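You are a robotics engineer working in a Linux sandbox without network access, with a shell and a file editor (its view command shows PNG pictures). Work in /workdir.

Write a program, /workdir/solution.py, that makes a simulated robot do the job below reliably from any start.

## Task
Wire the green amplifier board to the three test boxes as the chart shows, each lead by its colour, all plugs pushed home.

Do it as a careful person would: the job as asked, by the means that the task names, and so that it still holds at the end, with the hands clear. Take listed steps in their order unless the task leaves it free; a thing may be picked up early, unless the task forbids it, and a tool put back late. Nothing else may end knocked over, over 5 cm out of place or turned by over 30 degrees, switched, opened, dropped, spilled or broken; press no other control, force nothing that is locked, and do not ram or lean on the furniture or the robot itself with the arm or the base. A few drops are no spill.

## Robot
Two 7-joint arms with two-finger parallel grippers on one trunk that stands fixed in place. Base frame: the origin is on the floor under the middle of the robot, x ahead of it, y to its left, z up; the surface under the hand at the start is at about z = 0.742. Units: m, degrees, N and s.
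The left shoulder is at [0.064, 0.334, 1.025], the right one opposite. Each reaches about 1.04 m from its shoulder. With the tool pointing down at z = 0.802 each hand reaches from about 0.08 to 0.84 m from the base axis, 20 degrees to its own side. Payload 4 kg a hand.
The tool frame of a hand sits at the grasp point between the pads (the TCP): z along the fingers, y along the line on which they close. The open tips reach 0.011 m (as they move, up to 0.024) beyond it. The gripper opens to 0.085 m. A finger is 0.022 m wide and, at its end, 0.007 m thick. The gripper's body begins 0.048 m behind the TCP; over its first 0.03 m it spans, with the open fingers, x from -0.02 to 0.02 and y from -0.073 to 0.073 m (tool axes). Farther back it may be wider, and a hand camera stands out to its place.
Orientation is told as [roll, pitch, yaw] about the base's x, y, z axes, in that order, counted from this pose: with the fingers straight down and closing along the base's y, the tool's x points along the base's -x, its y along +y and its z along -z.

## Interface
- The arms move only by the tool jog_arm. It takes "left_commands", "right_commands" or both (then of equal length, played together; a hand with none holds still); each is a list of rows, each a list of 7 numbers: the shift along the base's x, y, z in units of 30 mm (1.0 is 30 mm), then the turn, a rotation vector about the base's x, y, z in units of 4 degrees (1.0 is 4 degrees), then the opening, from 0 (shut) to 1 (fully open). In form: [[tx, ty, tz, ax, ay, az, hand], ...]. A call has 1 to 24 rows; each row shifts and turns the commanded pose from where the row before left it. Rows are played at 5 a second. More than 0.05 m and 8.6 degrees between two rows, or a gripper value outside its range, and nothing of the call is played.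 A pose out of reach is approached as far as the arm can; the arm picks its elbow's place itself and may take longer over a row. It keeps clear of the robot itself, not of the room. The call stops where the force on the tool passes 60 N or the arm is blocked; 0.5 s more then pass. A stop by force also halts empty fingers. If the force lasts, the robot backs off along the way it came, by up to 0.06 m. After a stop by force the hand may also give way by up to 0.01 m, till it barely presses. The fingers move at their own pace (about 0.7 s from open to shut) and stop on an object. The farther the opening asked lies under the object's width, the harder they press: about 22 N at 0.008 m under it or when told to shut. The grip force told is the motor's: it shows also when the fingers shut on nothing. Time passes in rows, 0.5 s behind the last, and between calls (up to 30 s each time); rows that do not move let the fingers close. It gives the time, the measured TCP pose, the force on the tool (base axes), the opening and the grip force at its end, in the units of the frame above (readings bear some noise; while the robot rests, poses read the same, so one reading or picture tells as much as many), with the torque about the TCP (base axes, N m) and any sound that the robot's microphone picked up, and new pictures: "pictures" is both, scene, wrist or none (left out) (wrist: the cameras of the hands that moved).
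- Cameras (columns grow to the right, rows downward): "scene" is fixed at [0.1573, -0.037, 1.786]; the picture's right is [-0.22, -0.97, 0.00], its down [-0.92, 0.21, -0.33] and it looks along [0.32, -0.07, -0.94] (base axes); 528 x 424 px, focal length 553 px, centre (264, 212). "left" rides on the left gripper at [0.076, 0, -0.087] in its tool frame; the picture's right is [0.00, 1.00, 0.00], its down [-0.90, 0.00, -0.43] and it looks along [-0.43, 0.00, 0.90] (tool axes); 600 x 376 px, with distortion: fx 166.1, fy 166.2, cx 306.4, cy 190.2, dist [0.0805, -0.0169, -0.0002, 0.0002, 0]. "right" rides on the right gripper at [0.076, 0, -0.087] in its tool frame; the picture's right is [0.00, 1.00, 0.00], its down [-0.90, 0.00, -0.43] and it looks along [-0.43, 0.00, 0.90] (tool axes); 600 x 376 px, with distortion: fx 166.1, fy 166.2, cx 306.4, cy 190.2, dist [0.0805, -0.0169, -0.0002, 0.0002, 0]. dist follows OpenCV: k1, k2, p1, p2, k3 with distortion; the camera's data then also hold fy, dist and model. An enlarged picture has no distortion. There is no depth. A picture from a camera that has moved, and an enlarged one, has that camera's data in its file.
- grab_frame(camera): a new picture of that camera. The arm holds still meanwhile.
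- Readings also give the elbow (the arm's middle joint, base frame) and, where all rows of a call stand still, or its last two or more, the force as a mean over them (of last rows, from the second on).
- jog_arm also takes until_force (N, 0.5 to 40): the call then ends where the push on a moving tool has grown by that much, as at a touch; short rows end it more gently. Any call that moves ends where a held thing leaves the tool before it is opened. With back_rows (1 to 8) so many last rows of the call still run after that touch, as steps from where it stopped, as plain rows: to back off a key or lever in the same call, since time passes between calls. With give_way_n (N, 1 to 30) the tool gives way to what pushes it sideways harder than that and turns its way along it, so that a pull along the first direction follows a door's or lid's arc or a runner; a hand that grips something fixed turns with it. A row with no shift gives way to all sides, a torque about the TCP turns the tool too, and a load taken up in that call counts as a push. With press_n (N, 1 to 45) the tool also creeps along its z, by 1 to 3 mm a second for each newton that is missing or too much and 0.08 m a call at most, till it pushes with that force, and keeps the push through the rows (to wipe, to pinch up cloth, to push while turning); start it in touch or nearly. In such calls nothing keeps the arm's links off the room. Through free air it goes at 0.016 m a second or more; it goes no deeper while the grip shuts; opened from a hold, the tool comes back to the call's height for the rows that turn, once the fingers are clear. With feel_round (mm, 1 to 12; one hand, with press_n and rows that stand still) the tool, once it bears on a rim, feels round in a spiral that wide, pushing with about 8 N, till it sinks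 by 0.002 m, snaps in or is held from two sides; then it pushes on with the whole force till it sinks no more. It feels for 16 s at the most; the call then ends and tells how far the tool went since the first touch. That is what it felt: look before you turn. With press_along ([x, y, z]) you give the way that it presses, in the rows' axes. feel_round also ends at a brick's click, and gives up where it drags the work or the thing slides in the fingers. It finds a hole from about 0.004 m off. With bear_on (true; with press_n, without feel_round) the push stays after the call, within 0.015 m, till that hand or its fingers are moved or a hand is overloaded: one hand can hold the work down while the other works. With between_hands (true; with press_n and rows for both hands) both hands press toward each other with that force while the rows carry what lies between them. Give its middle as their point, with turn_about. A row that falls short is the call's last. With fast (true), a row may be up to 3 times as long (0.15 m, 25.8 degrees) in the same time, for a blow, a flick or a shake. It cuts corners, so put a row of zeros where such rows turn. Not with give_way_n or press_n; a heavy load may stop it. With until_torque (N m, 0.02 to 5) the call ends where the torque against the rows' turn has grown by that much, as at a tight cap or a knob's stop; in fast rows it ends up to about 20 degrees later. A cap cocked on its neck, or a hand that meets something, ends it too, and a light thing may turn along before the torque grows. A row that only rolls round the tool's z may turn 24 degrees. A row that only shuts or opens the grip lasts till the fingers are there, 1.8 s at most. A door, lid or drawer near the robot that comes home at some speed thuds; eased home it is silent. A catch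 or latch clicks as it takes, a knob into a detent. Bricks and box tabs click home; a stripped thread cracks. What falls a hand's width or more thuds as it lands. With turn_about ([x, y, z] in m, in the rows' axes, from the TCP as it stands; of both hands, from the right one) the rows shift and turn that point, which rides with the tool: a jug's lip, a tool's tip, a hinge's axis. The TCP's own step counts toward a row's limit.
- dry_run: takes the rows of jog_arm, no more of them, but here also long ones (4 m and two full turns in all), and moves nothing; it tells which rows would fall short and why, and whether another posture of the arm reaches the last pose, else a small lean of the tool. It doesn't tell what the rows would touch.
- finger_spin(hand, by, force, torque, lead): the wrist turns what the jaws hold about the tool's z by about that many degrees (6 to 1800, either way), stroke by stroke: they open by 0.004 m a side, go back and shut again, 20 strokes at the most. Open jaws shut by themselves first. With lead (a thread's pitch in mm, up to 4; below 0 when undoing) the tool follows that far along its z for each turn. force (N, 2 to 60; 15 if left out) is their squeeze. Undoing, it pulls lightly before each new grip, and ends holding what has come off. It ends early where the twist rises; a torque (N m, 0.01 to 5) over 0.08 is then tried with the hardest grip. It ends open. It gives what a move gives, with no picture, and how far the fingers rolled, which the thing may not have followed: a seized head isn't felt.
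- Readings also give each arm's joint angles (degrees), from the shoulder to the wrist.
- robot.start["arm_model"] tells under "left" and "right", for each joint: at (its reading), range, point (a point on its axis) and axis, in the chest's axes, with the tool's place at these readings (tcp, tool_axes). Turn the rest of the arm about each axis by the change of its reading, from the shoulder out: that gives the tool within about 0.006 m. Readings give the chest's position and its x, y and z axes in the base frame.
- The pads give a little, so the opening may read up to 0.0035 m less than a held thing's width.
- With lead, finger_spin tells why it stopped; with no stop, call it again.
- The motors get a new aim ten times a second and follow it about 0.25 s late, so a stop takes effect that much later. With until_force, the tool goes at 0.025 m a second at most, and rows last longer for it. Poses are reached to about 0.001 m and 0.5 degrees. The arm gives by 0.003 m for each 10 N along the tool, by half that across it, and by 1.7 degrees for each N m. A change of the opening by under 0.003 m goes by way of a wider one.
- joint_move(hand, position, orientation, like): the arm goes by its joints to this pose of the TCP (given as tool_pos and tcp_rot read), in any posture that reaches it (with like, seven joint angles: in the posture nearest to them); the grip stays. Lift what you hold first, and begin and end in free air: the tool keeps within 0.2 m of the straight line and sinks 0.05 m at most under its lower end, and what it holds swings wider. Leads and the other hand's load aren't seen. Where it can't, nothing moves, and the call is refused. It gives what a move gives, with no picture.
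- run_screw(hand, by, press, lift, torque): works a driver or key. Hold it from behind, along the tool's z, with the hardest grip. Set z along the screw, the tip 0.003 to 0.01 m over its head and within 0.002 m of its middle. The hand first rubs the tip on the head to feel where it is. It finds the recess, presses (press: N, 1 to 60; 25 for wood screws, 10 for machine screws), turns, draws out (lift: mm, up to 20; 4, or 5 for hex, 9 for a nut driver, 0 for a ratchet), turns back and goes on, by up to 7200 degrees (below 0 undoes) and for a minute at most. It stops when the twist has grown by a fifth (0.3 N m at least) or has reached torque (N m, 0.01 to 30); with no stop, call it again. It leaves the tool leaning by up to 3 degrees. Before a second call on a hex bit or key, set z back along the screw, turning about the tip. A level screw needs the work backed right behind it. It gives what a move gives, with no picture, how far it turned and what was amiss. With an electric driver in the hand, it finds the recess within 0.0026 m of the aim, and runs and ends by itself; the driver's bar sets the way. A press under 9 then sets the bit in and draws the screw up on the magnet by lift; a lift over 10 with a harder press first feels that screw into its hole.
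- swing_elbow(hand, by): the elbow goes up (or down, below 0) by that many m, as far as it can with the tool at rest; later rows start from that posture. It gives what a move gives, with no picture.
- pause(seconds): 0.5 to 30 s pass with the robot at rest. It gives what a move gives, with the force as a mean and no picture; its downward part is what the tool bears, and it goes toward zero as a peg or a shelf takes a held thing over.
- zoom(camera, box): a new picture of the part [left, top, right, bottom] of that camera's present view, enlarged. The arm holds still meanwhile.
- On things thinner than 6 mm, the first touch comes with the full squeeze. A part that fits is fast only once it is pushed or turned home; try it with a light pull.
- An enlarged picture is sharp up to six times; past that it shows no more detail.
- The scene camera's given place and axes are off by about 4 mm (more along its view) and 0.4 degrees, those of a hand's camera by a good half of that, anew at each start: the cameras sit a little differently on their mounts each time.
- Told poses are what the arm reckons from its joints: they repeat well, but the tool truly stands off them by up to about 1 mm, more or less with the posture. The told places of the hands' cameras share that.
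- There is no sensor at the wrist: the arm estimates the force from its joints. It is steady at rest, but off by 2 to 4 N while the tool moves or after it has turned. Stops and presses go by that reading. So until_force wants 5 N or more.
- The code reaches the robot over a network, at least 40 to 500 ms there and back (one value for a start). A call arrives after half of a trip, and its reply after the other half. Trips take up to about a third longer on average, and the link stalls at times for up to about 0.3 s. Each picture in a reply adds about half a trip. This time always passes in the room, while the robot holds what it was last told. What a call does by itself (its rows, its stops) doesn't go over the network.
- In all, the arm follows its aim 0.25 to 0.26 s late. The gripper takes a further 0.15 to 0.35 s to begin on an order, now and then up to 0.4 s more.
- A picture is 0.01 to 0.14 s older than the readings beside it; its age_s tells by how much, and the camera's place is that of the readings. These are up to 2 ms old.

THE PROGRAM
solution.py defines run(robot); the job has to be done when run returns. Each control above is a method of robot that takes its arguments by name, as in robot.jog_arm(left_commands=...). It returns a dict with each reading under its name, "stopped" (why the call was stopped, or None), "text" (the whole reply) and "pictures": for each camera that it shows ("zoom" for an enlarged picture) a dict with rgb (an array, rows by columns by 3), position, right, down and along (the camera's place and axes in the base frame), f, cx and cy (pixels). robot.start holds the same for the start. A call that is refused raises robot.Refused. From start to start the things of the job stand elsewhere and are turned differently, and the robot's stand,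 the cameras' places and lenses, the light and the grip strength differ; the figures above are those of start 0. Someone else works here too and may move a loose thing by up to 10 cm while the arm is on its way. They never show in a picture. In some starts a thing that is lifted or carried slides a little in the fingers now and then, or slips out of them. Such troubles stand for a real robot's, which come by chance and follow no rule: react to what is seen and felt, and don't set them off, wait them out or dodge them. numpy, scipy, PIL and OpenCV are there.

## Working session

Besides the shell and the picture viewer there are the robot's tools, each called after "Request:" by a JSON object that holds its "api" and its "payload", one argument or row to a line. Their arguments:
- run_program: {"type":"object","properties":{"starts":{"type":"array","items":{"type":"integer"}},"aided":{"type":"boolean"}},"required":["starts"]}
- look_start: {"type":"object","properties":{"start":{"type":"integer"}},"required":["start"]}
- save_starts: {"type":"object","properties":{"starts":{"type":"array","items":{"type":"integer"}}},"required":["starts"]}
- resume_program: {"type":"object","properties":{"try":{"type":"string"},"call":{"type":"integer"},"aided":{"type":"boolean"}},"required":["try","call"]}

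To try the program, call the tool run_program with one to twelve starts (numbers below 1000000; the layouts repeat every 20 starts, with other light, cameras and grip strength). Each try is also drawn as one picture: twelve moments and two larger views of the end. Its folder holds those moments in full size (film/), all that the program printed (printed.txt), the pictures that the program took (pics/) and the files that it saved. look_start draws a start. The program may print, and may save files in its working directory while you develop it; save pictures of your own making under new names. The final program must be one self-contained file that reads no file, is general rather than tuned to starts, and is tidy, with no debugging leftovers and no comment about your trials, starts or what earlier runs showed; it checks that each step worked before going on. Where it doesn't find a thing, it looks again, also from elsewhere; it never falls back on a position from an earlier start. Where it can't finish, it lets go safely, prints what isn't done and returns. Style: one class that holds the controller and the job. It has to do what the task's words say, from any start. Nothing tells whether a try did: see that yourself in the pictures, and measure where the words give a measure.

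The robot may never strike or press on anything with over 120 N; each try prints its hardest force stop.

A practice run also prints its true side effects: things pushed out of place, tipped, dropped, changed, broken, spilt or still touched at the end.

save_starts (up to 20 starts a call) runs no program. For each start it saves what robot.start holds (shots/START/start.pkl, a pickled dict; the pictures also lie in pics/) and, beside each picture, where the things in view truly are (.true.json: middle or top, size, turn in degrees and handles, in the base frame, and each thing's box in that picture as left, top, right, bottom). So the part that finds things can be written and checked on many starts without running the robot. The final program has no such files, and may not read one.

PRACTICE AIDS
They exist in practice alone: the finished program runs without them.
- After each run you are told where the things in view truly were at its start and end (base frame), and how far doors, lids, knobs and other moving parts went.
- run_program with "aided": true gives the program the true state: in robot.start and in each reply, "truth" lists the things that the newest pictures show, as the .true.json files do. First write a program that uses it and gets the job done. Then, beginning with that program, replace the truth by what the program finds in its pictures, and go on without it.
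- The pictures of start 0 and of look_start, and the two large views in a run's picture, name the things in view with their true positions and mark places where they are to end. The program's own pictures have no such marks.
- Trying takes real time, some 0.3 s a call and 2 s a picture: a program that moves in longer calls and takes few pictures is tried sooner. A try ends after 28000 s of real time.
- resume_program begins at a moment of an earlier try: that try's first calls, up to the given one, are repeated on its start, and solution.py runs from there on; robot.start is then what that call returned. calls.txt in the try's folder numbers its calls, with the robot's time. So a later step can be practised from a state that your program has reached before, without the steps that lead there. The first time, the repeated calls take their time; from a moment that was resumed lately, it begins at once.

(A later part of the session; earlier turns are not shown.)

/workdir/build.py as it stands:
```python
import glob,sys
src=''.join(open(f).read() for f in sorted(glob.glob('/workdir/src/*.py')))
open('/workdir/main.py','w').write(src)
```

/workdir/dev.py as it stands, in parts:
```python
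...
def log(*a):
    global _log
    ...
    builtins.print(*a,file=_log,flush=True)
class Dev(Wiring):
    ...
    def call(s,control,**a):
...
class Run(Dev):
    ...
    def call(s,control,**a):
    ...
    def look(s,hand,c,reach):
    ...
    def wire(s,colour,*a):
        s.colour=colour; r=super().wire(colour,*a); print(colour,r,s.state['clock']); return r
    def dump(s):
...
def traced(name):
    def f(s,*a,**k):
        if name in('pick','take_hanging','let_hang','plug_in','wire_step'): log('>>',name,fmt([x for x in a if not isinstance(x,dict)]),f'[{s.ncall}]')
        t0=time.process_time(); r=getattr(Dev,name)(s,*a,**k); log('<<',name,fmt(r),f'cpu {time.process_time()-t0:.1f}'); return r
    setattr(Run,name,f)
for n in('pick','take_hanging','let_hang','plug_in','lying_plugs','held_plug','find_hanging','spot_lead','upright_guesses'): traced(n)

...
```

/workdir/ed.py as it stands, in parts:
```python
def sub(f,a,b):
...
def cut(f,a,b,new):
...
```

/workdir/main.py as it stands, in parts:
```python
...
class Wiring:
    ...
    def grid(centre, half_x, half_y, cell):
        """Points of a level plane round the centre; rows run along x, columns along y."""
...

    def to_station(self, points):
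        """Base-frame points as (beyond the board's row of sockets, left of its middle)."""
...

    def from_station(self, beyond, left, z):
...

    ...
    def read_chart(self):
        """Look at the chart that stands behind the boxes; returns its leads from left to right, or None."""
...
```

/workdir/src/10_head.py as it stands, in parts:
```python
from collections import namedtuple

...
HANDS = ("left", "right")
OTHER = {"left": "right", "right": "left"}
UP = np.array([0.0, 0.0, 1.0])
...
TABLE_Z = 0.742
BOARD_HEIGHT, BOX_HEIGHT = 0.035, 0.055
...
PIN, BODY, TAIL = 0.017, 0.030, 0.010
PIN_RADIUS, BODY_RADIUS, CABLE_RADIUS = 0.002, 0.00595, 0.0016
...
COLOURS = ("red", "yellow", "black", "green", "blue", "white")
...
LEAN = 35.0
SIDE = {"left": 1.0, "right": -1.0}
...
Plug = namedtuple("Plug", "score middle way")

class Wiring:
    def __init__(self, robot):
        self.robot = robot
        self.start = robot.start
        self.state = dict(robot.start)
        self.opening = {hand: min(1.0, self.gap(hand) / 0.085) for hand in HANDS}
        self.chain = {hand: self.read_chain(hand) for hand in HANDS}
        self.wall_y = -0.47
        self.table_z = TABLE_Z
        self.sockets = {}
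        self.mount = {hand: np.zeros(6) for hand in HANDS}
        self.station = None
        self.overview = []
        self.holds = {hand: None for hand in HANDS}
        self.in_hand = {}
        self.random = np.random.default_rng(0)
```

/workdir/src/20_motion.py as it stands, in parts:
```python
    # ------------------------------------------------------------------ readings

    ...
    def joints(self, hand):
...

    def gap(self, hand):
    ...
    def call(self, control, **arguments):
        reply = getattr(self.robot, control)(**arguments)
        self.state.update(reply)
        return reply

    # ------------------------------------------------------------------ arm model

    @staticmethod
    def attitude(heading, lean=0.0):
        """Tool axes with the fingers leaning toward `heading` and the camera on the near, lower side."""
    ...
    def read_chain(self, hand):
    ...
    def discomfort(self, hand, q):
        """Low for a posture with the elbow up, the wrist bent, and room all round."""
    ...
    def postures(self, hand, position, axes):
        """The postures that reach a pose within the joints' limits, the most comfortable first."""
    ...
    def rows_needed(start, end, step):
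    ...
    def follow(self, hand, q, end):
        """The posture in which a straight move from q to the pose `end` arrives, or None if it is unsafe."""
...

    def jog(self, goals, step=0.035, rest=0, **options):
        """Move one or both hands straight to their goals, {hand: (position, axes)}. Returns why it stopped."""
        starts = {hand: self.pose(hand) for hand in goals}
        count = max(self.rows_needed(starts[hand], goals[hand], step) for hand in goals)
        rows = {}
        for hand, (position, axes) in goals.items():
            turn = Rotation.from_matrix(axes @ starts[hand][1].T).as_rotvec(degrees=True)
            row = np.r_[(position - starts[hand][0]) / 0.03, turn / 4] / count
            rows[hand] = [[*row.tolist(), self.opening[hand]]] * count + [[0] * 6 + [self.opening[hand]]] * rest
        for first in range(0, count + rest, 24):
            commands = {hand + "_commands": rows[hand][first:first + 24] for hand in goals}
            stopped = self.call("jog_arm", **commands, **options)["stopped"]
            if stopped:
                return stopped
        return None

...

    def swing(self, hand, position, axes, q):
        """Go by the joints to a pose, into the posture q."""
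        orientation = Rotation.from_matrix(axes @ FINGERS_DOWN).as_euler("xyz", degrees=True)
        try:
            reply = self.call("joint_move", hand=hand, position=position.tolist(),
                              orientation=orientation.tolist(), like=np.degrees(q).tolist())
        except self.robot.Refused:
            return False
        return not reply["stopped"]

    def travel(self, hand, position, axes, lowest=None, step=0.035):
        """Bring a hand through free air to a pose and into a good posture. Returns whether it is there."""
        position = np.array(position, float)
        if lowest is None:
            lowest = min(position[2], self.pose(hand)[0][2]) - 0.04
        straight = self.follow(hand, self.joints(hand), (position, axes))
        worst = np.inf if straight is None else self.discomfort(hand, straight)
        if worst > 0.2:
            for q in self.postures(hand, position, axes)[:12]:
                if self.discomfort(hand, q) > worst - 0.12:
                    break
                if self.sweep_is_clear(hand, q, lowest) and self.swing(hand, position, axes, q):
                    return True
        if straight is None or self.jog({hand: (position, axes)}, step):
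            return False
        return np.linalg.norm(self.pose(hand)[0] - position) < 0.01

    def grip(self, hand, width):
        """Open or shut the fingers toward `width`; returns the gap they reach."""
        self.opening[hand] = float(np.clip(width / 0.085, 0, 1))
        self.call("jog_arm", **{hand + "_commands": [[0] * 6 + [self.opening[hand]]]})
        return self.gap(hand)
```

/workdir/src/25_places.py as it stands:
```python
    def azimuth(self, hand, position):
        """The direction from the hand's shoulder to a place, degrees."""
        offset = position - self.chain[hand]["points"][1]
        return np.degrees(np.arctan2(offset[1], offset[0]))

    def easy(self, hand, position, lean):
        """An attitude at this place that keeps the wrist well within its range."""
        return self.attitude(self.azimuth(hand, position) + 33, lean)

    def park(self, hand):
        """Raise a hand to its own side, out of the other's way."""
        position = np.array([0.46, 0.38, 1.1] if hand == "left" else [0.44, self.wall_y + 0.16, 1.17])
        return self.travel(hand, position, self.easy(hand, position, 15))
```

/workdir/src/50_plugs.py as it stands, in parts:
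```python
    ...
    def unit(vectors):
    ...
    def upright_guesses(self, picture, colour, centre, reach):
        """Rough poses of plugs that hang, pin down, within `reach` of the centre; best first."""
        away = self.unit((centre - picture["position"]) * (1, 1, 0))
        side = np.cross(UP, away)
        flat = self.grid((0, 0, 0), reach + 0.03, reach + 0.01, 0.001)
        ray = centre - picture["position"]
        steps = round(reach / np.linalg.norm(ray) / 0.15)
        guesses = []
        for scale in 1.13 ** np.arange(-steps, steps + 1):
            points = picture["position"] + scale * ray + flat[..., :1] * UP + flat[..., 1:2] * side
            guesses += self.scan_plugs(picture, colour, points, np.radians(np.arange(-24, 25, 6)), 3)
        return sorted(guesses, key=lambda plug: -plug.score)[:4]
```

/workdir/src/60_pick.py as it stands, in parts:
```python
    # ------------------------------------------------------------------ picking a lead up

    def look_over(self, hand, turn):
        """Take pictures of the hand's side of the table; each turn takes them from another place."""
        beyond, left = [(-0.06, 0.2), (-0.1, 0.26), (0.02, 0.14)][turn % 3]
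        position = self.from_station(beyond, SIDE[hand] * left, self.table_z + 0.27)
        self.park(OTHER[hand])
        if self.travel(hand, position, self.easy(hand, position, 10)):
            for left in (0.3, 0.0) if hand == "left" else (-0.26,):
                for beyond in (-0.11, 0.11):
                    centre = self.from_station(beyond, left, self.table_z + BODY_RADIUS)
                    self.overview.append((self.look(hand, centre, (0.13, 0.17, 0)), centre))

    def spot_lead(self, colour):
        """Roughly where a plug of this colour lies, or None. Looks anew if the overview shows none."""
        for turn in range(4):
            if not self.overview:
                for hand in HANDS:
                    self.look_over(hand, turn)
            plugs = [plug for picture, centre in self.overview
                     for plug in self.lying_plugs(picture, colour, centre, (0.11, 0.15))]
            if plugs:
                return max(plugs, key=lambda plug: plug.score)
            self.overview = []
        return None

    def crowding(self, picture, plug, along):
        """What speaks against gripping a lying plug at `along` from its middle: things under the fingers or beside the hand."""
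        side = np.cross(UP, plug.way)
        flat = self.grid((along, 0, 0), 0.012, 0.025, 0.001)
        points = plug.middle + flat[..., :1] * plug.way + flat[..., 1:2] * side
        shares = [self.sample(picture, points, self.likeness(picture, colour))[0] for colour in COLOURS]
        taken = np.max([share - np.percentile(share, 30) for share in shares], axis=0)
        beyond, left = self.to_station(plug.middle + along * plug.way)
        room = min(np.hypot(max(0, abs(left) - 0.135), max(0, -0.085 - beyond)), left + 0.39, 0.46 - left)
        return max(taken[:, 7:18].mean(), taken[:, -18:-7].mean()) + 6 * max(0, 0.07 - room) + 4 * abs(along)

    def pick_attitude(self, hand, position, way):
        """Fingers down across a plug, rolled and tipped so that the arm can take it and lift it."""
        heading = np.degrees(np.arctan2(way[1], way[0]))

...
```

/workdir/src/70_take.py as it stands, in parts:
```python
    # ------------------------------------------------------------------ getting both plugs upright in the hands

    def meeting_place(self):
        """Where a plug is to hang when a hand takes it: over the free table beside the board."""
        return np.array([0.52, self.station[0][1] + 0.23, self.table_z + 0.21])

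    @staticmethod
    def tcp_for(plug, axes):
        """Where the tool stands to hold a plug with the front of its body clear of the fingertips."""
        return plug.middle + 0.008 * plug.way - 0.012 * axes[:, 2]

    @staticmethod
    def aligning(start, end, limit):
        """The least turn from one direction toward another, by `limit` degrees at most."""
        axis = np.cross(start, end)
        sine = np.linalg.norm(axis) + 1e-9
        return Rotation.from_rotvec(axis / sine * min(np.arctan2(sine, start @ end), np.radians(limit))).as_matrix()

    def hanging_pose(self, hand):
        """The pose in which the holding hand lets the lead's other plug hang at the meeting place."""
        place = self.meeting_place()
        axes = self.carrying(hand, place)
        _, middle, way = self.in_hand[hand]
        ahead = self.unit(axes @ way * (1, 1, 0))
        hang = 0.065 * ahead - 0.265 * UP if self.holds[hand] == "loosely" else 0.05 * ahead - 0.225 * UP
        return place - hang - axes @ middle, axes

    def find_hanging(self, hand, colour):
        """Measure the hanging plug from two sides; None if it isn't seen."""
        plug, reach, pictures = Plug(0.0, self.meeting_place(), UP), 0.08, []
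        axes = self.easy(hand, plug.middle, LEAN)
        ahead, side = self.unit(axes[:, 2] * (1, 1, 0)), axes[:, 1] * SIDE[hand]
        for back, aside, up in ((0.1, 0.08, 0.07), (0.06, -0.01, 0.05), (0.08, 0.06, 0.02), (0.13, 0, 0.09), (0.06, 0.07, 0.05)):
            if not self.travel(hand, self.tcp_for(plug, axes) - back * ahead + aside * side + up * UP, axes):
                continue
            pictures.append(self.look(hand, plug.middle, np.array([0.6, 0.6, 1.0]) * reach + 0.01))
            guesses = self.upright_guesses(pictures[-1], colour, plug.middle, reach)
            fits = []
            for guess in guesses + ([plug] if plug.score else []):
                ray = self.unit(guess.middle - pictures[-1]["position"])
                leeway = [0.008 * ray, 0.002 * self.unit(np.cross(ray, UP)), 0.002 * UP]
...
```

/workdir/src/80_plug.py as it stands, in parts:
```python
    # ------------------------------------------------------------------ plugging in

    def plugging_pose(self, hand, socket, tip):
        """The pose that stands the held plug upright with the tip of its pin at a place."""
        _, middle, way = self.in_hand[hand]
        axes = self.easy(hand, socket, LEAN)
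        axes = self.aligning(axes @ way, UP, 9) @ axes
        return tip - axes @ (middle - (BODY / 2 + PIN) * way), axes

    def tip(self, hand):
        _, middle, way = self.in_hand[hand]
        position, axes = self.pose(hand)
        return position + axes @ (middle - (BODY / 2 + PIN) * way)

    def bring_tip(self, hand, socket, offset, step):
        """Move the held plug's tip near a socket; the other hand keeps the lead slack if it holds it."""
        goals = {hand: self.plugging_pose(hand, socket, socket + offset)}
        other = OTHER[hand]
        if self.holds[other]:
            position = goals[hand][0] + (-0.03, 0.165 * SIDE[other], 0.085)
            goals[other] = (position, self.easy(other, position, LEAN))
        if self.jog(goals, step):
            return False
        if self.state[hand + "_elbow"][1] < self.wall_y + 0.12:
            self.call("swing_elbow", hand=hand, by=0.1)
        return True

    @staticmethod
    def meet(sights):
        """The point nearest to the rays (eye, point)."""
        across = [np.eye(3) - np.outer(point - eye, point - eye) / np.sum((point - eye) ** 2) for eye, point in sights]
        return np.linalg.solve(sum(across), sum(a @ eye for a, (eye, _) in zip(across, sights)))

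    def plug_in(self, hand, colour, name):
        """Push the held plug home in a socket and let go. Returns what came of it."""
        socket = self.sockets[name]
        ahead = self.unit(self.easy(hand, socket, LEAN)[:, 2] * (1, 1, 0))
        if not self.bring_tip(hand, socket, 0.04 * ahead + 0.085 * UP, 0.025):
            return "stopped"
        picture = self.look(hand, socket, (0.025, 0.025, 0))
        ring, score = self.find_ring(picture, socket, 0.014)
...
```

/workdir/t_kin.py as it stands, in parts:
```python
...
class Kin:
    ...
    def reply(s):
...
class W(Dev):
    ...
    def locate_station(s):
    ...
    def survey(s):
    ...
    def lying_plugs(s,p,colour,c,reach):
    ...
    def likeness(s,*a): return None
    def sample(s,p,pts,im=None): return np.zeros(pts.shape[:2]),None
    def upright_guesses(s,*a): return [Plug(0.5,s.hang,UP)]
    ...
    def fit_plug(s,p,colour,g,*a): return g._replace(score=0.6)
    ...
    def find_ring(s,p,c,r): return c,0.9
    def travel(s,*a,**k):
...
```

View /workdir/v/m.png

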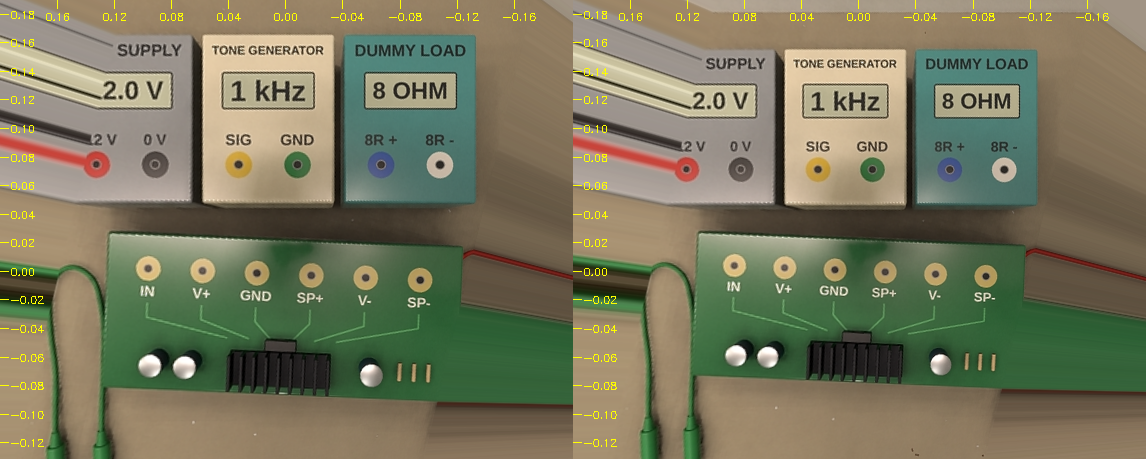

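```bash
cd /workdir && mkdir -p old && cp -r src old/src_a && python3 - <<'E'
from ed import *
cut('src/10_head.py','class Wiring:','    # ------------------------------------------------------------------ readings','''class Wiring:
    def __init__(self, robot):
        self.robot = robot
        self.start = robot.start
        self.state = dict(robot.start)
        self.random = np.random.default_rng(0)
        self.opening = {hand: min(1.0, self.gap(hand) / 0.085) for hand in HANDS}
        self.chain = {hand: self.read_chain(hand) for hand in HANDS}
        self.mount = {hand: np.zeros(6) for hand in HANDS}  # how far each camera sits off its told place
        self.station = None  # middle and axes of the board's row of sockets
        self.wall_y = -0.47
        self.sockets = {}
        self.overview = []
        self.tried_grips = []
        self.holds = {hand: None for hand in HANDS}  # None, "across", "askew" or "upright"
        self.in_hand = {}  # the held plug's middle and axis in the tool frame
        self.snapped = False

''')
sub('src/10_head.py','''        self.state.update(reply)
''','''        self.state.update(reply)
        self.snapped |= "snap" in (reply.get("heard") or "")
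        for hand in HANDS:
            if self.gap(hand) < 0.008:
                self.holds[hand] = None
''')
cut('src/20_motion.py','    def jog(self','    def swing(self','''    def jog(self, goals, step=0.035, **options):
        """Move one or both hands straight to their goals, {hand: (position, axes)}. Returns whether they got there."""
        starts = {hand: self.pose(hand) for hand in goals}
        count = max(self.rows_needed(starts[hand], goals[hand], step) for hand in goals)
        rows = {}
        for hand, (position, axes) in goals.items():
            turn = Rotation.from_matrix(axes @ starts[hand][1].T).as_rotvec(degrees=True)
            row = np.r_[(position - starts[hand][0]) / 0.03, turn / 4] / count
            rows[hand] = [[*row.tolist(), self.opening[hand]]] * count
        for first in range(0, count, 24):
            commands = {hand + "_commands": rows[hand][first:first + 24] for hand in goals}
            if self.call("jog_arm", **commands, **options)["stopped"]:
                return False
        return all(np.linalg.norm(self.pose(hand)[0] - goals[hand][0]) < 0.008 for hand in goals)

    def shift(self, hand, by, **options):
        position, axes = self.pose(hand)
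        return self.jog({hand: (position + by, axes)}, **options)

    def rise(self, hand, height, **options):
        """Go straight up, if need be, till the tool is this high over the table."""
        missing = TABLE_Z + height - self.pose(hand)[0][2]
        return missing < 0.005 or self.shift(hand, missing * UP, **options)

    def steps(self, hand, shifts, **options):
        """Play the shifts as the rows of one call."""
        rows = [[*(np.array(shift) / 0.03).tolist(), 0, 0, 0, self.opening[hand]] for shift in shifts]
        self.call("jog_arm", **{hand + "_commands": rows}, **options)

''')
sub('src/20_motion.py','''        if straight is None or self.jog({hand: (position, axes)}, step):
            return False
        return np.linalg.norm(self.pose(hand)[0] - position) < 0.01
''','''        return straight is not None and self.jog({hand: (position, axes)}, step)
''')
sub('src/20_motion.py','''    def travel(self, hand, position, axes, lowest=None, step=0.035):''','''    def travel(self, hand, position, axes, step=0.035):''')
sub('src/20_motion.py','''        if lowest is None:
            lowest = min(position[2], self.pose(hand)[0][2]) - 0.04
''','''        lowest = min(position[2], self.pose(hand)[0][2]) - 0.04
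''')
sub('src/20_motion.py','''        self.call("jog_arm", **{hand + "_commands": [[0] * 6 + [self.opening[hand]]]})
''','''        if width > 0:
            self.holds[hand] = None
        self.steps(hand, np.zeros((1, 3)))
''')
open('src/25_places.py','w').write('''
    def azimuth(self, hand, position):
        """The direction from the hand's shoulder to a place, degrees."""
        offset = position - self.chain[hand]["points"][1]
        return np.degrees(np.arctan2(offset[1], offset[0]))

    def easy(self, hand, position, lean, roll=0):
        """An attitude at this place that keeps the wrist well within its range."""
        return self.attitude(self.azimuth(hand, position) + 33 + roll, lean)

    def park(self, hand):
        """Raise a hand to its own side, out of the other's way."""
        position = np.array([0.46, 0.38, 1.1] if hand == "left" else [0.44, self.wall_y + 0.16, 1.17])
        if np.linalg.norm(self.pose(hand)[0] - position) < 0.01:
            return True
        self.rise(hand, 0.19)
        return self.travel(hand, position, self.easy(hand, position, 15))

''')
open('src/60_pick.py','w').write('''    # ------------------------------------------------------------------ picking a lead up

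    def look_over(self, hand, turn):
        """Take pictures of the hand's side of the table; each turn takes them from another place."""
        beyond, left = [(-0.06, 0.2), (-0.1, 0.26), (0.02, 0.14), (0.08, 0.22)][turn]
        position = self.from_station(beyond, SIDE[hand] * left, TABLE_Z + 0.27)
        self.park(OTHER[hand])
        if self.travel(hand, position, self.easy(hand, position, 10)):
            for left in (0.3, 0.0) if hand == "left" else (-0.26,):
                for beyond in (-0.11, 0.11):
                    centre = self.from_station(beyond, left, TABLE_Z + BODY_RADIUS)
                    self.overview.append((self.look(hand, centre, (0.13, 0.17, 0)), centre))

    def level(self, point):
        """How high over the table a thing lies at this place."""
        beyond, left = self.to_station(point)
        if abs(left) < 0.125 and -0.085 < beyond < 0.025:
            return BOARD_HEIGHT
        return BOX_HEIGHT if abs(left) < 0.135 and 0.045 < beyond < 0.155 else 0.0

    def spot_lead(self, colour):
        """Roughly where a plug of this colour lies, or None. Looks anew if the overview shows none."""
        for turn in range(4):
            if not self.overview:
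                for hand in HANDS:
                    self.look_over(hand, turn)
            for height in (0.0, BOARD_HEIGHT, BOX_HEIGHT):
                plugs = [plug for picture, centre in self.overview if height == 0 or abs(self.to_station(centre)[1]) < 0.1
                         for plug in self.lying_plugs(picture, colour, centre + height * UP, (0.11, 0.15))
                         if self.level(plug.middle) == height and self.to_station(plug.middle)[0] < 0.22]
                if plugs:
                    return max(plugs, key=lambda plug: plug.score - 0.1 * self.times_tried(plug.middle, 0.06))
            self.overview = []
        return None

    def times_tried(self, point, within):
        return sum(np.linalg.norm(point - tried) < within for tried in self.tried_grips)

    def crowding(self, picture, plug, along):
        """What speaks against gripping a lying plug at `along` from its middle."""
        side = np.cross(UP, plug.way)
        flat = self.grid((along, 0, 0), 0.012, 0.025, 0.001)
        points = plug.middle + flat[..., :1] * plug.way + flat[..., 1:2] * side
        shares = [self.sample(picture, points, self.likeness(picture, colour))[0] for colour in COLOURS]
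        taken = np.max([share - np.percentile(share, 30) for share in shares], axis=0)
        under_fingers = max(taken[:, 7:18].mean(), taken[:, -18:-7].mean())
        spot = plug.middle + along * plug.way
        beyond, left = self.to_station(spot)
        room = min(np.hypot(max(0, abs(left) - 0.135), max(0, -0.085 - beyond)), left + 0.39, 0.46 - left)
        return (under_fingers + 3 * max(0, 0.07 - room) + 4 * abs(along) - 0.3 * plug.score
                + 0.2 * self.times_tried(spot, 0.004) + 0.1 * self.times_tried(spot, 0.015))

    def pick_attitude(self, hand, position, way):
        """Fingers down across a plug, rolled and tipped so that the arm can take it and lift it."""
        heading = np.degrees(np.arctan2(way[1], way[0]))

        def effort(axes):
            for q in self.postures(hand, position, axes)[:1]:
                ends = [self.follow(hand, q, (position + rise * UP, axes)) for rise in (-0.055, 0.25)]
                if all(end is not None for end in ends):
                    return (sum(self.discomfort(hand, end) for end in ends) + 10 * (1 + axes[2, 2])
                            + 0.15 * np.abs(q - self.joints(hand)).max())
            return np.inf

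        return min((self.attitude(heading + roll, lean) for roll in (0, 180) for lean in (0, -10, 10)), key=effort)

    def pick(self, colour):
        """Find the lead, take it across one of its plugs and lift it clear. Returns whether a hand has it."""
        rough = self.spot_lead(colour)
        if rough is None:
            return False
        hand = "left" if self.to_station(rough.middle)[1] > 0 else "right"
        self.park(OTHER[hand])
        self.opening[hand] = 0.019 / 0.085
        position = rough.middle + 0.16 * UP
        position[1] = max(position[1], self.wall_y + 0.13)
        if not self.travel(hand, position, self.easy(hand, position, 0)):
            self.tried_grips.append(rough.middle)
            return False
        picture = self.look(hand, rough.middle, (0.075, 0.075, 0))
        grips = [(plug, along) for plug in self.lying_plugs(picture, colour, rough.middle, (0.06, 0.06))
                 for along in (0, -0.005, 0.005, -0.01, 0.01, -0.015, 0.015)]
        if not grips:
            self.tried_grips.append(rough.middle)
            self.overview = []
            return False
        plug, along = min(grips, key=lambda grip: self.crowding(picture, *grip))
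        self.tried_grips.append(plug.middle + along * plug.way)
        if not self.take_lying(hand, colour, plug, along):
            return False
        self.tried_grips = []
        if not (self.shift(hand, 0.06 * UP, step=0.012) and self.rise(hand, 0.34, step=0.025)):
            return False
        position, axes = self.pose(hand)
        return self.travel(hand, np.r_[np.clip(position[0], 0.42, 0.58), max(position[1], self.wall_y + 0.15), TABLE_Z + 0.48], axes)

    def take_lying(self, hand, colour, plug, along):
        """Come down over a lying plug, look at it once more, and grip it at `along` from its middle."""
        above = plug.middle + along * plug.way + 0.075 * UP
        axes = self.pick_attitude(hand, above, plug.way)
        if not (self.travel(hand, above + 0.07 * UP, axes) and self.jog({hand: (above, axes)})):
            return False
        again = self.lying_plugs(self.look(hand, plug.middle, (0.04, 0.04, 0)), colour, plug.middle, (0.015, 0.015))
        again = [seen for seen in again if np.linalg.norm(seen.middle - plug.middle) < 0.008 and seen.way @ plug.way > 0.98]
        if not again:
            return False
        plug = again[0]
        goal = plug.middle + along * plug.way - 0.0205 * axes[:, 2] + 0.008 * abs(axes[2, 0]) * UP
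        self.jog({hand: (goal + 0.02 * UP, axes)}, 0.01, until_force=10)
        self.jog({hand: (goal, axes)}, 0.005, until_force=8)
        if self.pose(hand)[0][2] > goal[2] + 0.002:
            return False
        if not 0.009 < self.grip(hand, 0) < 0.0135:
            self.grip(hand, 0.019)
            return False
        self.holds[hand], self.in_hand[hand] = "across", (axes.T @ (plug.middle - goal), axes.T @ plug.way)
        return True

''')
open('src/70_take.py','w').write('''    # ------------------------------------------------------------------ getting both plugs upright in the hands

    def meeting_place(self):
        """Where a plug is to hang when a hand takes it: over the free table beside the board."""
        return np.array([0.52, self.station[0][1] + 0.2, TABLE_Z + 0.185])

    @staticmethod
    def tcp_for(plug, axes):
        """Where the tool stands to hold a plug with the front of its body clear of the fingertips."""
        return plug.middle + 0.009 * plug.way - 0.012 * axes[:, 2]

    @staticmethod
    def aligning(start, end, limit=180):
        """The least turn from one direction toward another, by `limit` degrees at most."""
        axis = np.cross(start, end)
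        sine = np.linalg.norm(axis) + 1e-9
        return Rotation.from_rotvec(axis / sine * min(np.arctan2(sine, start @ end), np.radians(limit))).as_matrix()

    def carrying(self, hand, position, roll=0):
        """The attitude at a place in which the cable leaves the held plug away from the hand."""
        if self.holds[hand] != "across":
            return self.easy(hand, position, 15, roll)
        axes = self.easy(hand, position, 60, roll + 15 * (hand == "right"))
        return axes if self.in_hand[hand][1][0] > 0 else axes * (-1, -1, 1)

    def hanging_pose(self, hand, roll=0):
        """The pose in which the holding hand lets the lead's other plug hang at the meeting place."""
        place = self.meeting_place()
        axes = self.carrying(hand, place, roll)
        middle, way = self.in_hand[hand]
        ahead = self.unit(axes @ way * (1, 1, 0))
        hang = 0.025 * ahead - 0.305 * UP if self.holds[hand] == "across" else 0.04 * ahead - 0.232 * UP
        return place - hang - axes @ middle, axes

    def taking(self, hand, plug, roll=0, lean=LEAN):
        """The pose just short of an upright plug, and the one in which the fingers hold it."""
        axes = self.aligning(UP, plug.way) @ self.easy(hand, plug.middle, lean, roll + 30 * (hand == "right"))
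        goal = self.tcp_for(plug, axes)
        return (goal - 0.05 * np.cross(axes[:, 1], plug.way), axes), (goal, axes)

    def find_hanging(self, hand, colour):
        """Measure the hanging plug from two sides; None if it isn't seen."""
        plug, reach, pictures = Plug(0.0, self.meeting_place(), UP), 0.08, []
        for back, aside, up in ((0.1, 0.08, 0.07), (0.06, -0.01, 0.05), (0.08, 0.06, 0.02), (0.13, 0, 0.09), (0.06, 0.07, 0.05)):
            goal, axes = self.taking(hand, plug._replace(way=UP))[1]
            position = goal - back * np.cross(axes[:, 1], UP) + aside * SIDE[hand] * axes[:, 1] + up * UP
            if not self.travel(hand, position, axes):
                continue
            pictures.append(self.look(hand, plug.middle, np.array([0.6, 0.6, 1.0]) * reach + 0.01))
            fits = []
            for guess in self.upright_guesses(pictures[-1], colour, plug.middle, reach) + ([plug] if plug.score else []):
                ray = self.unit(guess.middle - pictures[-1]["position"])
                leeway = [0.008 * ray, 0.002 * self.unit(np.cross(ray, UP)), 0.002 * UP]
                fits.append(self.fit_plug(pictures[-2 if plug.score else -1:], colour, guess, leeway, np.eye(3)[:2] * 0.14))
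            best = max(fits, key=lambda fit: fit.score, default=plug._replace(score=0.0))
            if best.score > 0.42 and plug.score:
                return best
            plug, reach = (best, 0.04) if best.score > 0.3 else (plug._replace(score=0.0), 0.08)
        return None

    def note_grip(self, hand, plug):
        """Keep how the plug sits in the hand; the fingers have pressed it into the plane between them."""
        position, axes = self.pose(hand)
        self.in_hand[hand] = (axes.T @ (plug.middle - position) * (1, 0, 1), self.unit(axes.T @ plug.way * (1, 0, 1)))

    def check_grip(self, hand, colour, picture):
        """Measure the held plug in a picture of that hand. Returns whether it sits fit for plugging in."""
        position, axes = self.pose(hand)
        middle, way = position + axes @ self.in_hand[hand][0], axes @ self.in_hand[hand][1]
        across = np.cross(axes[:, 1], way)
        plug = max((self.fit_plug([picture], colour, Plug(0, middle + slid * way, way),
                                  [0.003 * way, 0.003 * across, 0.001 * axes[:, 1]], [0.06 * across, 0.01 * axes[:, 1]], True)
                    for slid in (0, -0.006, 0.006)), key=lambda fit: fit.score)
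        middle, way = axes.T @ (plug.middle - position), axes.T @ plug.way
        lean = np.degrees(np.arctan2(-way[0], -way[2]))
        sticks_out = (np.array([0.011, 0, 0.024]) - middle) @ way + BODY / 2
        self.note("grip", hand, plug.score, middle, way, lean, sticks_out, "was", *self.in_hand[hand])
        self.in_hand[hand] = (middle, way)
        fit = plug.score > 0.25 and abs(lean - LEAN) < 15 and 0.002 < sticks_out < 0.02
        self.holds[hand] = "upright" if fit else "askew"
        return fit

    def take_hanging(self, hand, colour, attempt):
        """Let the other hand's lead hang, and take its free plug. Returns whether that worked."""
        holder = OTHER[hand]
        self.opening[hand] = 0.6
        if not (self.rise(holder, 0.4, step=0.025)
                and self.travel(holder, *self.hanging_pose(holder, (0, 25, -15)[attempt % 3]), step=0.025)):
            return False
        self.call("pause", seconds=1.5)
        plug = self.find_hanging(hand, colour)
        if plug is None or not self.holds[holder]:
            return False

        def effort(choice):
            q = self.joints(hand)
            for pose in self.taking(hand, plug, *choice):
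                q = self.follow(hand, q, pose)
                if q is None:
                    return np.inf
            return self.discomfort(hand, q) + 0.003 * abs(choice[0]) + 0.02 * abs(choice[1] - LEAN)

        choice = min(((roll, LEAN + more) for roll in (0, -20, 20, -40, 40) for more in (0, -6, 6)), key=effort)
        before, goal = self.taking(hand, plug, *choice)
        self.note("take", choice, effort(choice))
        if effort(choice) == np.inf or not self.jog({hand: before}, 0.025):
            return False
        if self.jog({hand: goal}, 0.012) and 0.0095 < self.grip(hand, 0) < 0.0135:
            self.note_grip(hand, plug)
            self.check_grip(hand, colour, self.look(hand, plug.middle, (0.008, 0.008, 0.033)))
            return self.side_by_side()
        self.grip(hand, 0.05)
        self.jog({hand: before})
        return False

    def side_by_side(self, left_height=0.1, right_height=0.1):
        """Bring the hands beside each other over the meeting place, the lead slack between them."""
        place = self.meeting_place()
        positions = {"left": place + (-0.02, 0.07, left_height), "right": place + (0.03, -0.08, right_height)}
        return self.jog({hand: (positions[hand], self.carrying(hand, positions[hand])) for hand in HANDS}, 0.022)

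    def let_hang(self, hand):
        """Let go of this hand's plug so that it hangs from the other hand."""
        position, axes = self.hanging_pose(OTHER[hand])
        aside = position + (-0.02, 0.16, -0.07) if hand == "left" else position + (0.07, -0.14, -0.07)
        if not self.jog({OTHER[hand]: (position, axes), hand: (aside, self.carrying(hand, aside))}, 0.022):
            return False
        self.grip(hand, 0.05)
        return self.shift(hand, (0, 0.07 * SIDE[hand], 0.02))

    def lay_down(self, hand):
        """Lower the hand's lead onto the table at the meeting place and let go of it."""
        place = self.meeting_place() + (0, 0.05, 0)
        self.park(OTHER[hand])
        self.rise(hand, 0.4, step=0.025)
        for ahead, height in ((0.06, 0.4), (0.04, 0.2), (-0.04, 0.06)):
            position = np.r_[place[0] + ahead, place[1], TABLE_Z + height]
            if not self.travel(hand, position, self.easy(hand, position, 0), step=0.025):
                break
        self.grip(hand, 0.05)
        self.overview = []

''')
open('src/80_plug.py','w').write('''    # ------------------------------------------------------------------ plugging in

    def tip(self, hand):
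        """Where the tip of the held plug's pin is."""
        middle, way = self.in_hand[hand]
        position, axes = self.pose(hand)
        return position + axes @ (middle - (BODY / 2 + PIN) * way)

    def bring_tip(self, hand, socket, offset, step):
        """Stand the held plug upright with its tip near a socket; the other hand follows if it holds the lead."""
        middle, way = self.in_hand[hand]
        axes = self.easy(hand, socket, LEAN)
        axes = self.aligning(axes @ way, UP) @ axes
        goals = {hand: (socket + offset - axes @ (middle - (BODY / 2 + PIN) * way), axes)}
        if self.holds[OTHER[hand]]:
            position = np.r_[(socket + (0.05, 0.15 * SIDE[OTHER[hand]], 0))[:2], max(goals[hand][0][2], socket[2] + 0.15)]
            goals[OTHER[hand]] = (position, self.carrying(OTHER[hand], position))
        if not self.jog(goals, step):
            return False
        if self.state["right_elbow"][1] < self.wall_y + 0.12:
            self.call("swing_elbow", hand="right", by=0.1)
        return True

    @staticmethod
    def meet(sights):
        """The point nearest to the rays (eye, point)."""
        across = [np.eye(3) - np.outer(point - eye, point - eye) / np.sum((point - eye) ** 2) for eye, point in sights]
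        return np.linalg.solve(sum(across), sum(a @ eye for a, (eye, _) in zip(across, sights)))

    def sight_socket(self, picture, socket, reach):
        """The ray (eye, point) on which a picture shows the socket, in a list that is empty if it is hidden."""
        ring, score = self.find_ring(picture, socket, reach)
        self.note("ring", (ring - socket) * 1000, score)
        return [(picture["position"], ring)] * int(score > 0.55 or score > 0.25 and np.linalg.norm(ring - socket) < 0.002)

    def aim(self, hand, colour, name):
        """Bring the held plug over a socket, measuring both anew. Returns the socket's place, or None."""
        socket = self.sockets[name]
        side = self.easy(hand, socket, LEAN)[:, 1]
        for ahead, aside in ((0.04, 0), (0.01, 0.03), (0.02, -0.03)):
            if not self.bring_tip(hand, socket, ahead * np.cross(side, UP) + aside * side + 0.085 * UP, 0.025):
                return None
            high = self.sight_socket(self.look(hand, socket, (0.028, 0.028, 0)), socket, 0.017)
            if high:
                socket = high[0][1]
                break
        if not (self.bring_tip(hand, socket, 0.06 * UP, 0.02) and self.bring_tip(hand, socket, 0.01 * UP, 0.012)):
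            return None
        picture = self.look(hand, socket + 0.03 * UP, (0.01, 0.01, 0.036))
        low = self.sight_socket(picture, socket, 0.006)
        if low:
            socket = self.meet(high + low) if high else low[0][1]
        self.sockets[name] = np.r_[socket[:2], self.sockets[name][2]]
        return socket if self.check_grip(hand, colour, picture) and self.bring_tip(hand, socket, 0.005 * UP, 0.01) else None

    def brush_cables_off(self, hand, socket, reach):
        """Circle the socket with the pin just over the panel, so that no cable stays under the plug's rim."""
        angles = np.linspace(0, 2 * np.pi, 13)
        circle = np.c_[reach * np.cos(angles), 0.011 * np.sin(angles), 0 * angles]
        places = socket + 0.0015 * UP + np.vstack([np.zeros((2, 3)), circle[:1] / 2, circle, circle[:1] / 2, np.zeros((1, 3))])
        self.steps(hand, np.diff(np.vstack([self.tip(hand), places]), axis=0))

    def enter(self, hand, colour, socket):
        """Lower the pin into the socket's mouth; where it lands beside it, look again and correct."""
        for _ in range(4):
            self.shift(hand, (socket - self.tip(hand)) * (1, 1, 0) - 0.011 * UP, step=0.002, until_force=9)
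            self.note("depth", (socket - self.tip(hand))[2])
            if not self.holds[hand] or (socket - self.tip(hand))[2] > 0.004:
                return bool(self.holds[hand])
            picture = self.look(hand, socket + 0.025 * UP, (0.01, 0.01, 0.032))
            if not self.check_grip(hand, colour, picture):
                return False
            eye, tip = picture["position"], self.tip(hand)
            landed = eye + (tip - eye) * (socket[2] - eye[2]) / (tip[2] - eye[2])
            self.note("missed by", landed - socket, tip - socket)
            middle, way = self.in_hand[hand]
            self.in_hand[hand] = (middle + self.pose(hand)[1].T @ (landed - tip), way)
            self.shift(hand, 0.004 * UP)
            self.shift(hand, socket + 0.002 * UP - self.tip(hand), step=0.003)
        return False

    def stands_proud(self, hand, colour, socket):
        """How far the plug in a socket is from home, as the hand's camera sees it; None if it shows no plug."""
        picture = self.look(hand, socket + 0.022 * UP, (0.012, 0.012, 0.03))
        side = self.unit(np.cross(UP, socket - picture["position"]))
        plug = max((self.fit_plug([picture], colour, Plug(0, socket + (BODY / 2 + proud) * UP, UP),
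                                  [0.002 * UP, 0.0007 * side], [0.02 * side], bool(self.holds[hand]))
                    for proud in (0, 0.004, 0.008)), key=lambda fit: fit.score)
        self.note("stands", plug.score, plug.middle - socket - BODY / 2 * UP)
        return plug.middle[2] - BODY / 2 - socket[2] if plug.score > 0.3 else None

    def press_home(self, hand, colour, socket):
        """Push the entered plug till it snaps in. Returns whether it is home."""
        for force in (21, 27):
            if not self.snapped:
                self.steps(hand, np.zeros((10, 3)), press_n=force, press_along=[0, 0, -1])
                self.note("pressed", force, (socket - self.tip(hand))[2], self.snapped)
        for _ in range(3):
            if self.force(hand)[2] > 6:
                self.steps(hand, [0.0004 * self.force(hand)[2] * UP])
        proud = self.stands_proud(hand, colour, socket)
        return self.snapped or proud is not None and proud < 0.0008

    def plug_in(self, hand, colour, name, attempt):
        """Push the held plug home in a socket and let go. Returns whether it is home; if not, it is drawn out."""
        self.snapped = False
        socket = self.aim(hand, colour, name)
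        if socket is not None:
            self.brush_cables_off(hand, socket, (0.011, 0.02, -0.025, 0.03)[attempt % 4])
            if self.holds[hand] and self.enter(hand, colour, socket) and self.press_home(hand, colour, socket):
                self.grip(hand, 0.024)
                self.shift(hand, -0.05 * self.pose(hand)[1][:, 2], step=0.015)
                self.park(hand)
                return True
        self.rise(hand, 0.125, step=0.005)
        return False

    def unplug(self, hand, colour, name):
        """Take a plug out of its socket again. Returns whether the hand has it."""
        self.park(OTHER[hand])
        self.opening[hand] = 0.024 / 0.085
        plug = Plug(1.0, self.sockets[name] + BODY / 2 * UP, UP)
        axes = self.easy(hand, plug.middle, LEAN)
        goal = self.tcp_for(plug, axes)
        if not (self.travel(hand, goal - 0.14 * axes[:, 2], axes) and self.jog({hand: (goal - 0.04 * axes[:, 2], axes)}, 0.02)
                and self.jog({hand: (goal, axes)}, 0.005, until_force=8)):
            return False
        if not 0.0095 < self.grip(hand, 0) < 0.0135:
            self.grip(hand, 0.024)
            self.shift(hand, -0.05 * axes[:, 2], step=0.015)
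            return False
        self.note_grip(hand, plug)
        self.holds[hand] = "upright"
        self.shift(hand, 0.035 * UP, step=0.003)
        self.overview = []
        return True

    def note(self, *words):
        pass

''')
open('src/90_job.py','w').write('''    # ------------------------------------------------------------------ the job

    def next_step(self, colour, board, box, plugged, failures):
        """Do what the lead needs next; `plugged` holds its sockets so far. Returns the step and whether it worked."""
        holders = [hand for hand in HANDS if self.holds[hand]]
        poor = [hand for grip in ("across", "askew") for hand in HANDS if self.holds[hand] == grip]
        if plugged and self.holds["right"] == "upright":
            worked = self.plug_in("right", colour, box, failures["box"])
            plugged += [box] * worked
            return "box", worked
        if plugged:
            self.grip("right", 0.03)
            worked = self.unplug("left", colour, board)
            if worked:
                plugged.clear()
            return "unplug", worked
        if not holders:
            return "pick", self.pick(colour)
        if len(holders) == 1:
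            if failures["take"] % 3 == 2:
                self.lay_down(holders[0])
                return "take", False
            return "take", self.take_hanging(OTHER[holders[0]], colour, failures["take"])
        if poor:
            return "let go", self.let_hang(poor[0])
        worked = self.plug_in("left", colour, board, failures["board"])
        plugged += [board] * worked
        return "board", worked

    def wire(self, colour, board, box):
        """Bring one lead into its two sockets, the board's first. Returns whether both plugs are home."""
        plugged, failures = [], Counter()
        self.tried_grips = []
        for _ in range(40):
            step, worked = self.next_step(colour, board, box, plugged, failures)
            self.note("STEP", colour, step, worked, self.holds)
            if len(plugged) == 2:
                return True
            if not worked:
                failures[step] += 1
                for hand in HANDS:
                    if not self.holds[hand]:
                        self.park(hand)
                if failures[step] >= 7:
                    break
        self.let_go(plugged)
        return False

    def let_go(self, plugged):
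        """Put down what the hands hold."""
        if all(self.holds.values()):
            self.side_by_side()
            self.grip("right", 0.05)
        for hand in HANDS:
            if self.holds[hand] and not plugged:
                self.lay_down(hand)
            self.grip(hand, 0.05)
            self.park(hand)

    def work(self):
        position, axes = self.pose("right")
        self.travel("right", (position[0], max(position[1], -0.3), 1.12), axes)
        self.park("right")
        if not (self.locate_station() and self.survey()):
            undone = ["all leads: the sockets were not found"]
        elif not (leads := self.read_chart()):
            undone = ["all leads: the chart could not be read"]
        else:
            undone = [f"the {colour} lead" for colour, board, box in leads
                      if not self.wire(colour, ("board", board), ("box", box))]
        for hand in HANDS:
            self.park(hand)
        print("Not done: " + ", ".join(undone) if undone else "All six leads are plugged in.")


def run(robot):
    Wiring(robot).work()
''')
sub('src/10_head.py','from collections import namedtuple','from collections import Counter, namedtuple')
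import glob
for f in glob.glob('src/*.py'):
    s=open(f).read().replace('self.table_z','TABLE_Z'); open(f,'w').write(s)
sub('src/50_plugs.py','np.arange(-24, 25, 6)','np.arange(-42, 43, 6)')
sub('dev.py',"for n in('pick','take_hanging','let_hang','plug_in','lying_plugs','held_plug','find_hanging','spot_lead','upright_guesses'): traced(n)","for n in('pick','take_hanging','let_hang','plug_in','unplug','lay_down','lying_plugs','find_hanging','spot_lead'): traced(n)")
sub('dev.py',"'plug_in','wire_step')","'plug_in','unplug','lay_down')")
sub('dev.py',"r=super().wire(colour,*a); print(colour,r,s.state['clock']); return r","r=super().wire(colour,*a); print(colour,r,s.state['clock'],end='; '); return r\n    def jog(s,goals,*a,**k):\n        r=super().jog(goals,*a,**k)\n        if not r and 'until_force' not in k and not s.state['stopped']: log('   SHORT',{h:goals[h][0]-s.pose(h)[0] for h in goals},[l for l in s.state['text'].split(chr(10)) if not l.startswith(('left_','right_','clock','chest'))])\n        return r")
E
python3 build.py; sed -n 60,200p t_kin.py
```

```text
    def likeness(s,*a): return None
    def sample(s,p,pts,im=None): return np.zeros(pts.shape[:2]),None
    def upright_guesses(s,*a): return [Plug(0.5,s.hang,UP)]
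    def find_hanging(s,hand,colour):
        s.hang=s.meeting_place()+s.random.uniform(-1,1,3)*0.03; r=super().find_hanging(hand,colour)
        if r is None: print('no hang',hand,colour)
        return r
    def fit_plug(s,p,colour,g,*a): return g._replace(score=0.6)
    def held_plug(s,*a): return True
    def find_ring(s,p,c,r): return c,0.9
    def travel(s,*a,**k):
        r=super().travel(*a,**k)
        if not r: print('travel failed',s.colour,a[0],a[1],sys._getframe(1).f_code.co_name)
        return r
BOARD={0:(.45,-.17),1:(.6,-.12),2:(.45,-.07),3:(.6,-.17),5:(.55,-.07),7:(.55,-.17),8:(.45,-.17),9:(.55,-.07),12:(.55,-.17),13:(.55,-.07),14:(.65,-.07),17:(.6,-.07),18:(.65,-.07),19:(.55,-.07)}
def sim(n):
    k=Kin(n); w=W(k); k.w=w; w.B=np.array(BOARD[n])
    if os.path.exists(f'runs/010_start{n}/station.pk'): w.B=L(f'runs/010_start{n}/station.pk')[0][:2]
    w.P={c:[] for c in COLOURS}
    for t in truth(n):
        y=(t['yaw']-90)%360; y=-40 if 60<y<300 else y; y=np.radians(y)
        w.P[t['name'].split()[0]].append(Plug(0.5,np.array(t['centre']),np.array([np.cos(y),np.sin(y),0])))
    y=np.radians(np.random.default_rng(n).uniform(-35,35))
    w.P['white']=[Plug(0.5,np.r_[w.B+[-0.03,-0.32],0.747],np.array([np.cos(y),np.sin(y),0]))]
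    t0=time.time(); w.work()
    print('==',n,w.B,'t',round(k.t),'joint moves',k.jm,'last',w.colour,w.holds,f'cpu {time.time()-t0:.0f}')
    for (where,kind),v in k.worst.items():
        if where and v[0]<(0.01 if kind=='clear' else 0.12 if 'slack' in kind else -1): print('   ',where,kind,round(v[0],3),*v[1:])
if __name__=='__main__':
    for n in sys.argv[1:]: sim(int(n))Traceback (most recent call last):
  File "<stdin>", line 2, in <module>
  File "/workdir/ed.py", line 4, in cut
    f='/workdir/'+f; s=open(f).read(); i=s.index(a); j=s.index(b,i) if b else len(s); open(f,'w').write(s[:i]+new+s[j:])
                                                       ~~~~~~~^^^^^
ValueError: substring not found
```

```bash
cd /workdir && ls -t /tmp/bash_jobs.$UID/ | head -3; for d in $(ls -t /tmp/bash_jobs.$UID/ | head -3); do ls -la /tmp/bash_jobs.$UID/$d; done; tail -15 src/10_head.py; head -5 src/20_motion.py
```

```text
906b76b7947c
total 20
drwx------ 2 agent agent 4096 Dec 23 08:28 .
drwx------ 3 agent agent 4096 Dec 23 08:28 ..
-rw-r--r-- 1 agent agent    5 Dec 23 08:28 pid
-rw-r--r-- 1 agent agent    0 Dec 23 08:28 stderr
-rw-r--r-- 1 agent agent   13 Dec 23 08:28 stdout
-rw-r--r-- 1 agent agent  311 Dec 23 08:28 waiter
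        self.robot = robot
        self.start = robot.start
        self.state = dict(robot.start)
        self.opening = {hand: min(1.0, self.gap(hand) / 0.085) for hand in HANDS}
        self.chain = {hand: self.read_chain(hand) for hand in HANDS}
        self.wall_y = -0.47
        self.table_z = TABLE_Z
        self.sockets = {}
        self.mount = {hand: np.zeros(6) for hand in HANDS}
        self.station = None
        self.overview = []
        self.holds = {hand: None for hand in HANDS}
        self.in_hand = {}
        self.random = np.random.default_rng(0)

    # ------------------------------------------------------------------ readings

    def pose(self, hand):
        turn = Rotation.from_euler("xyz", self.state[hand + "_tcp_rot"], degrees=True)
        return np.array(self.state[hand + "_tool_pos"]), turn.as_matrix() @ FINGERS_DOWN
```

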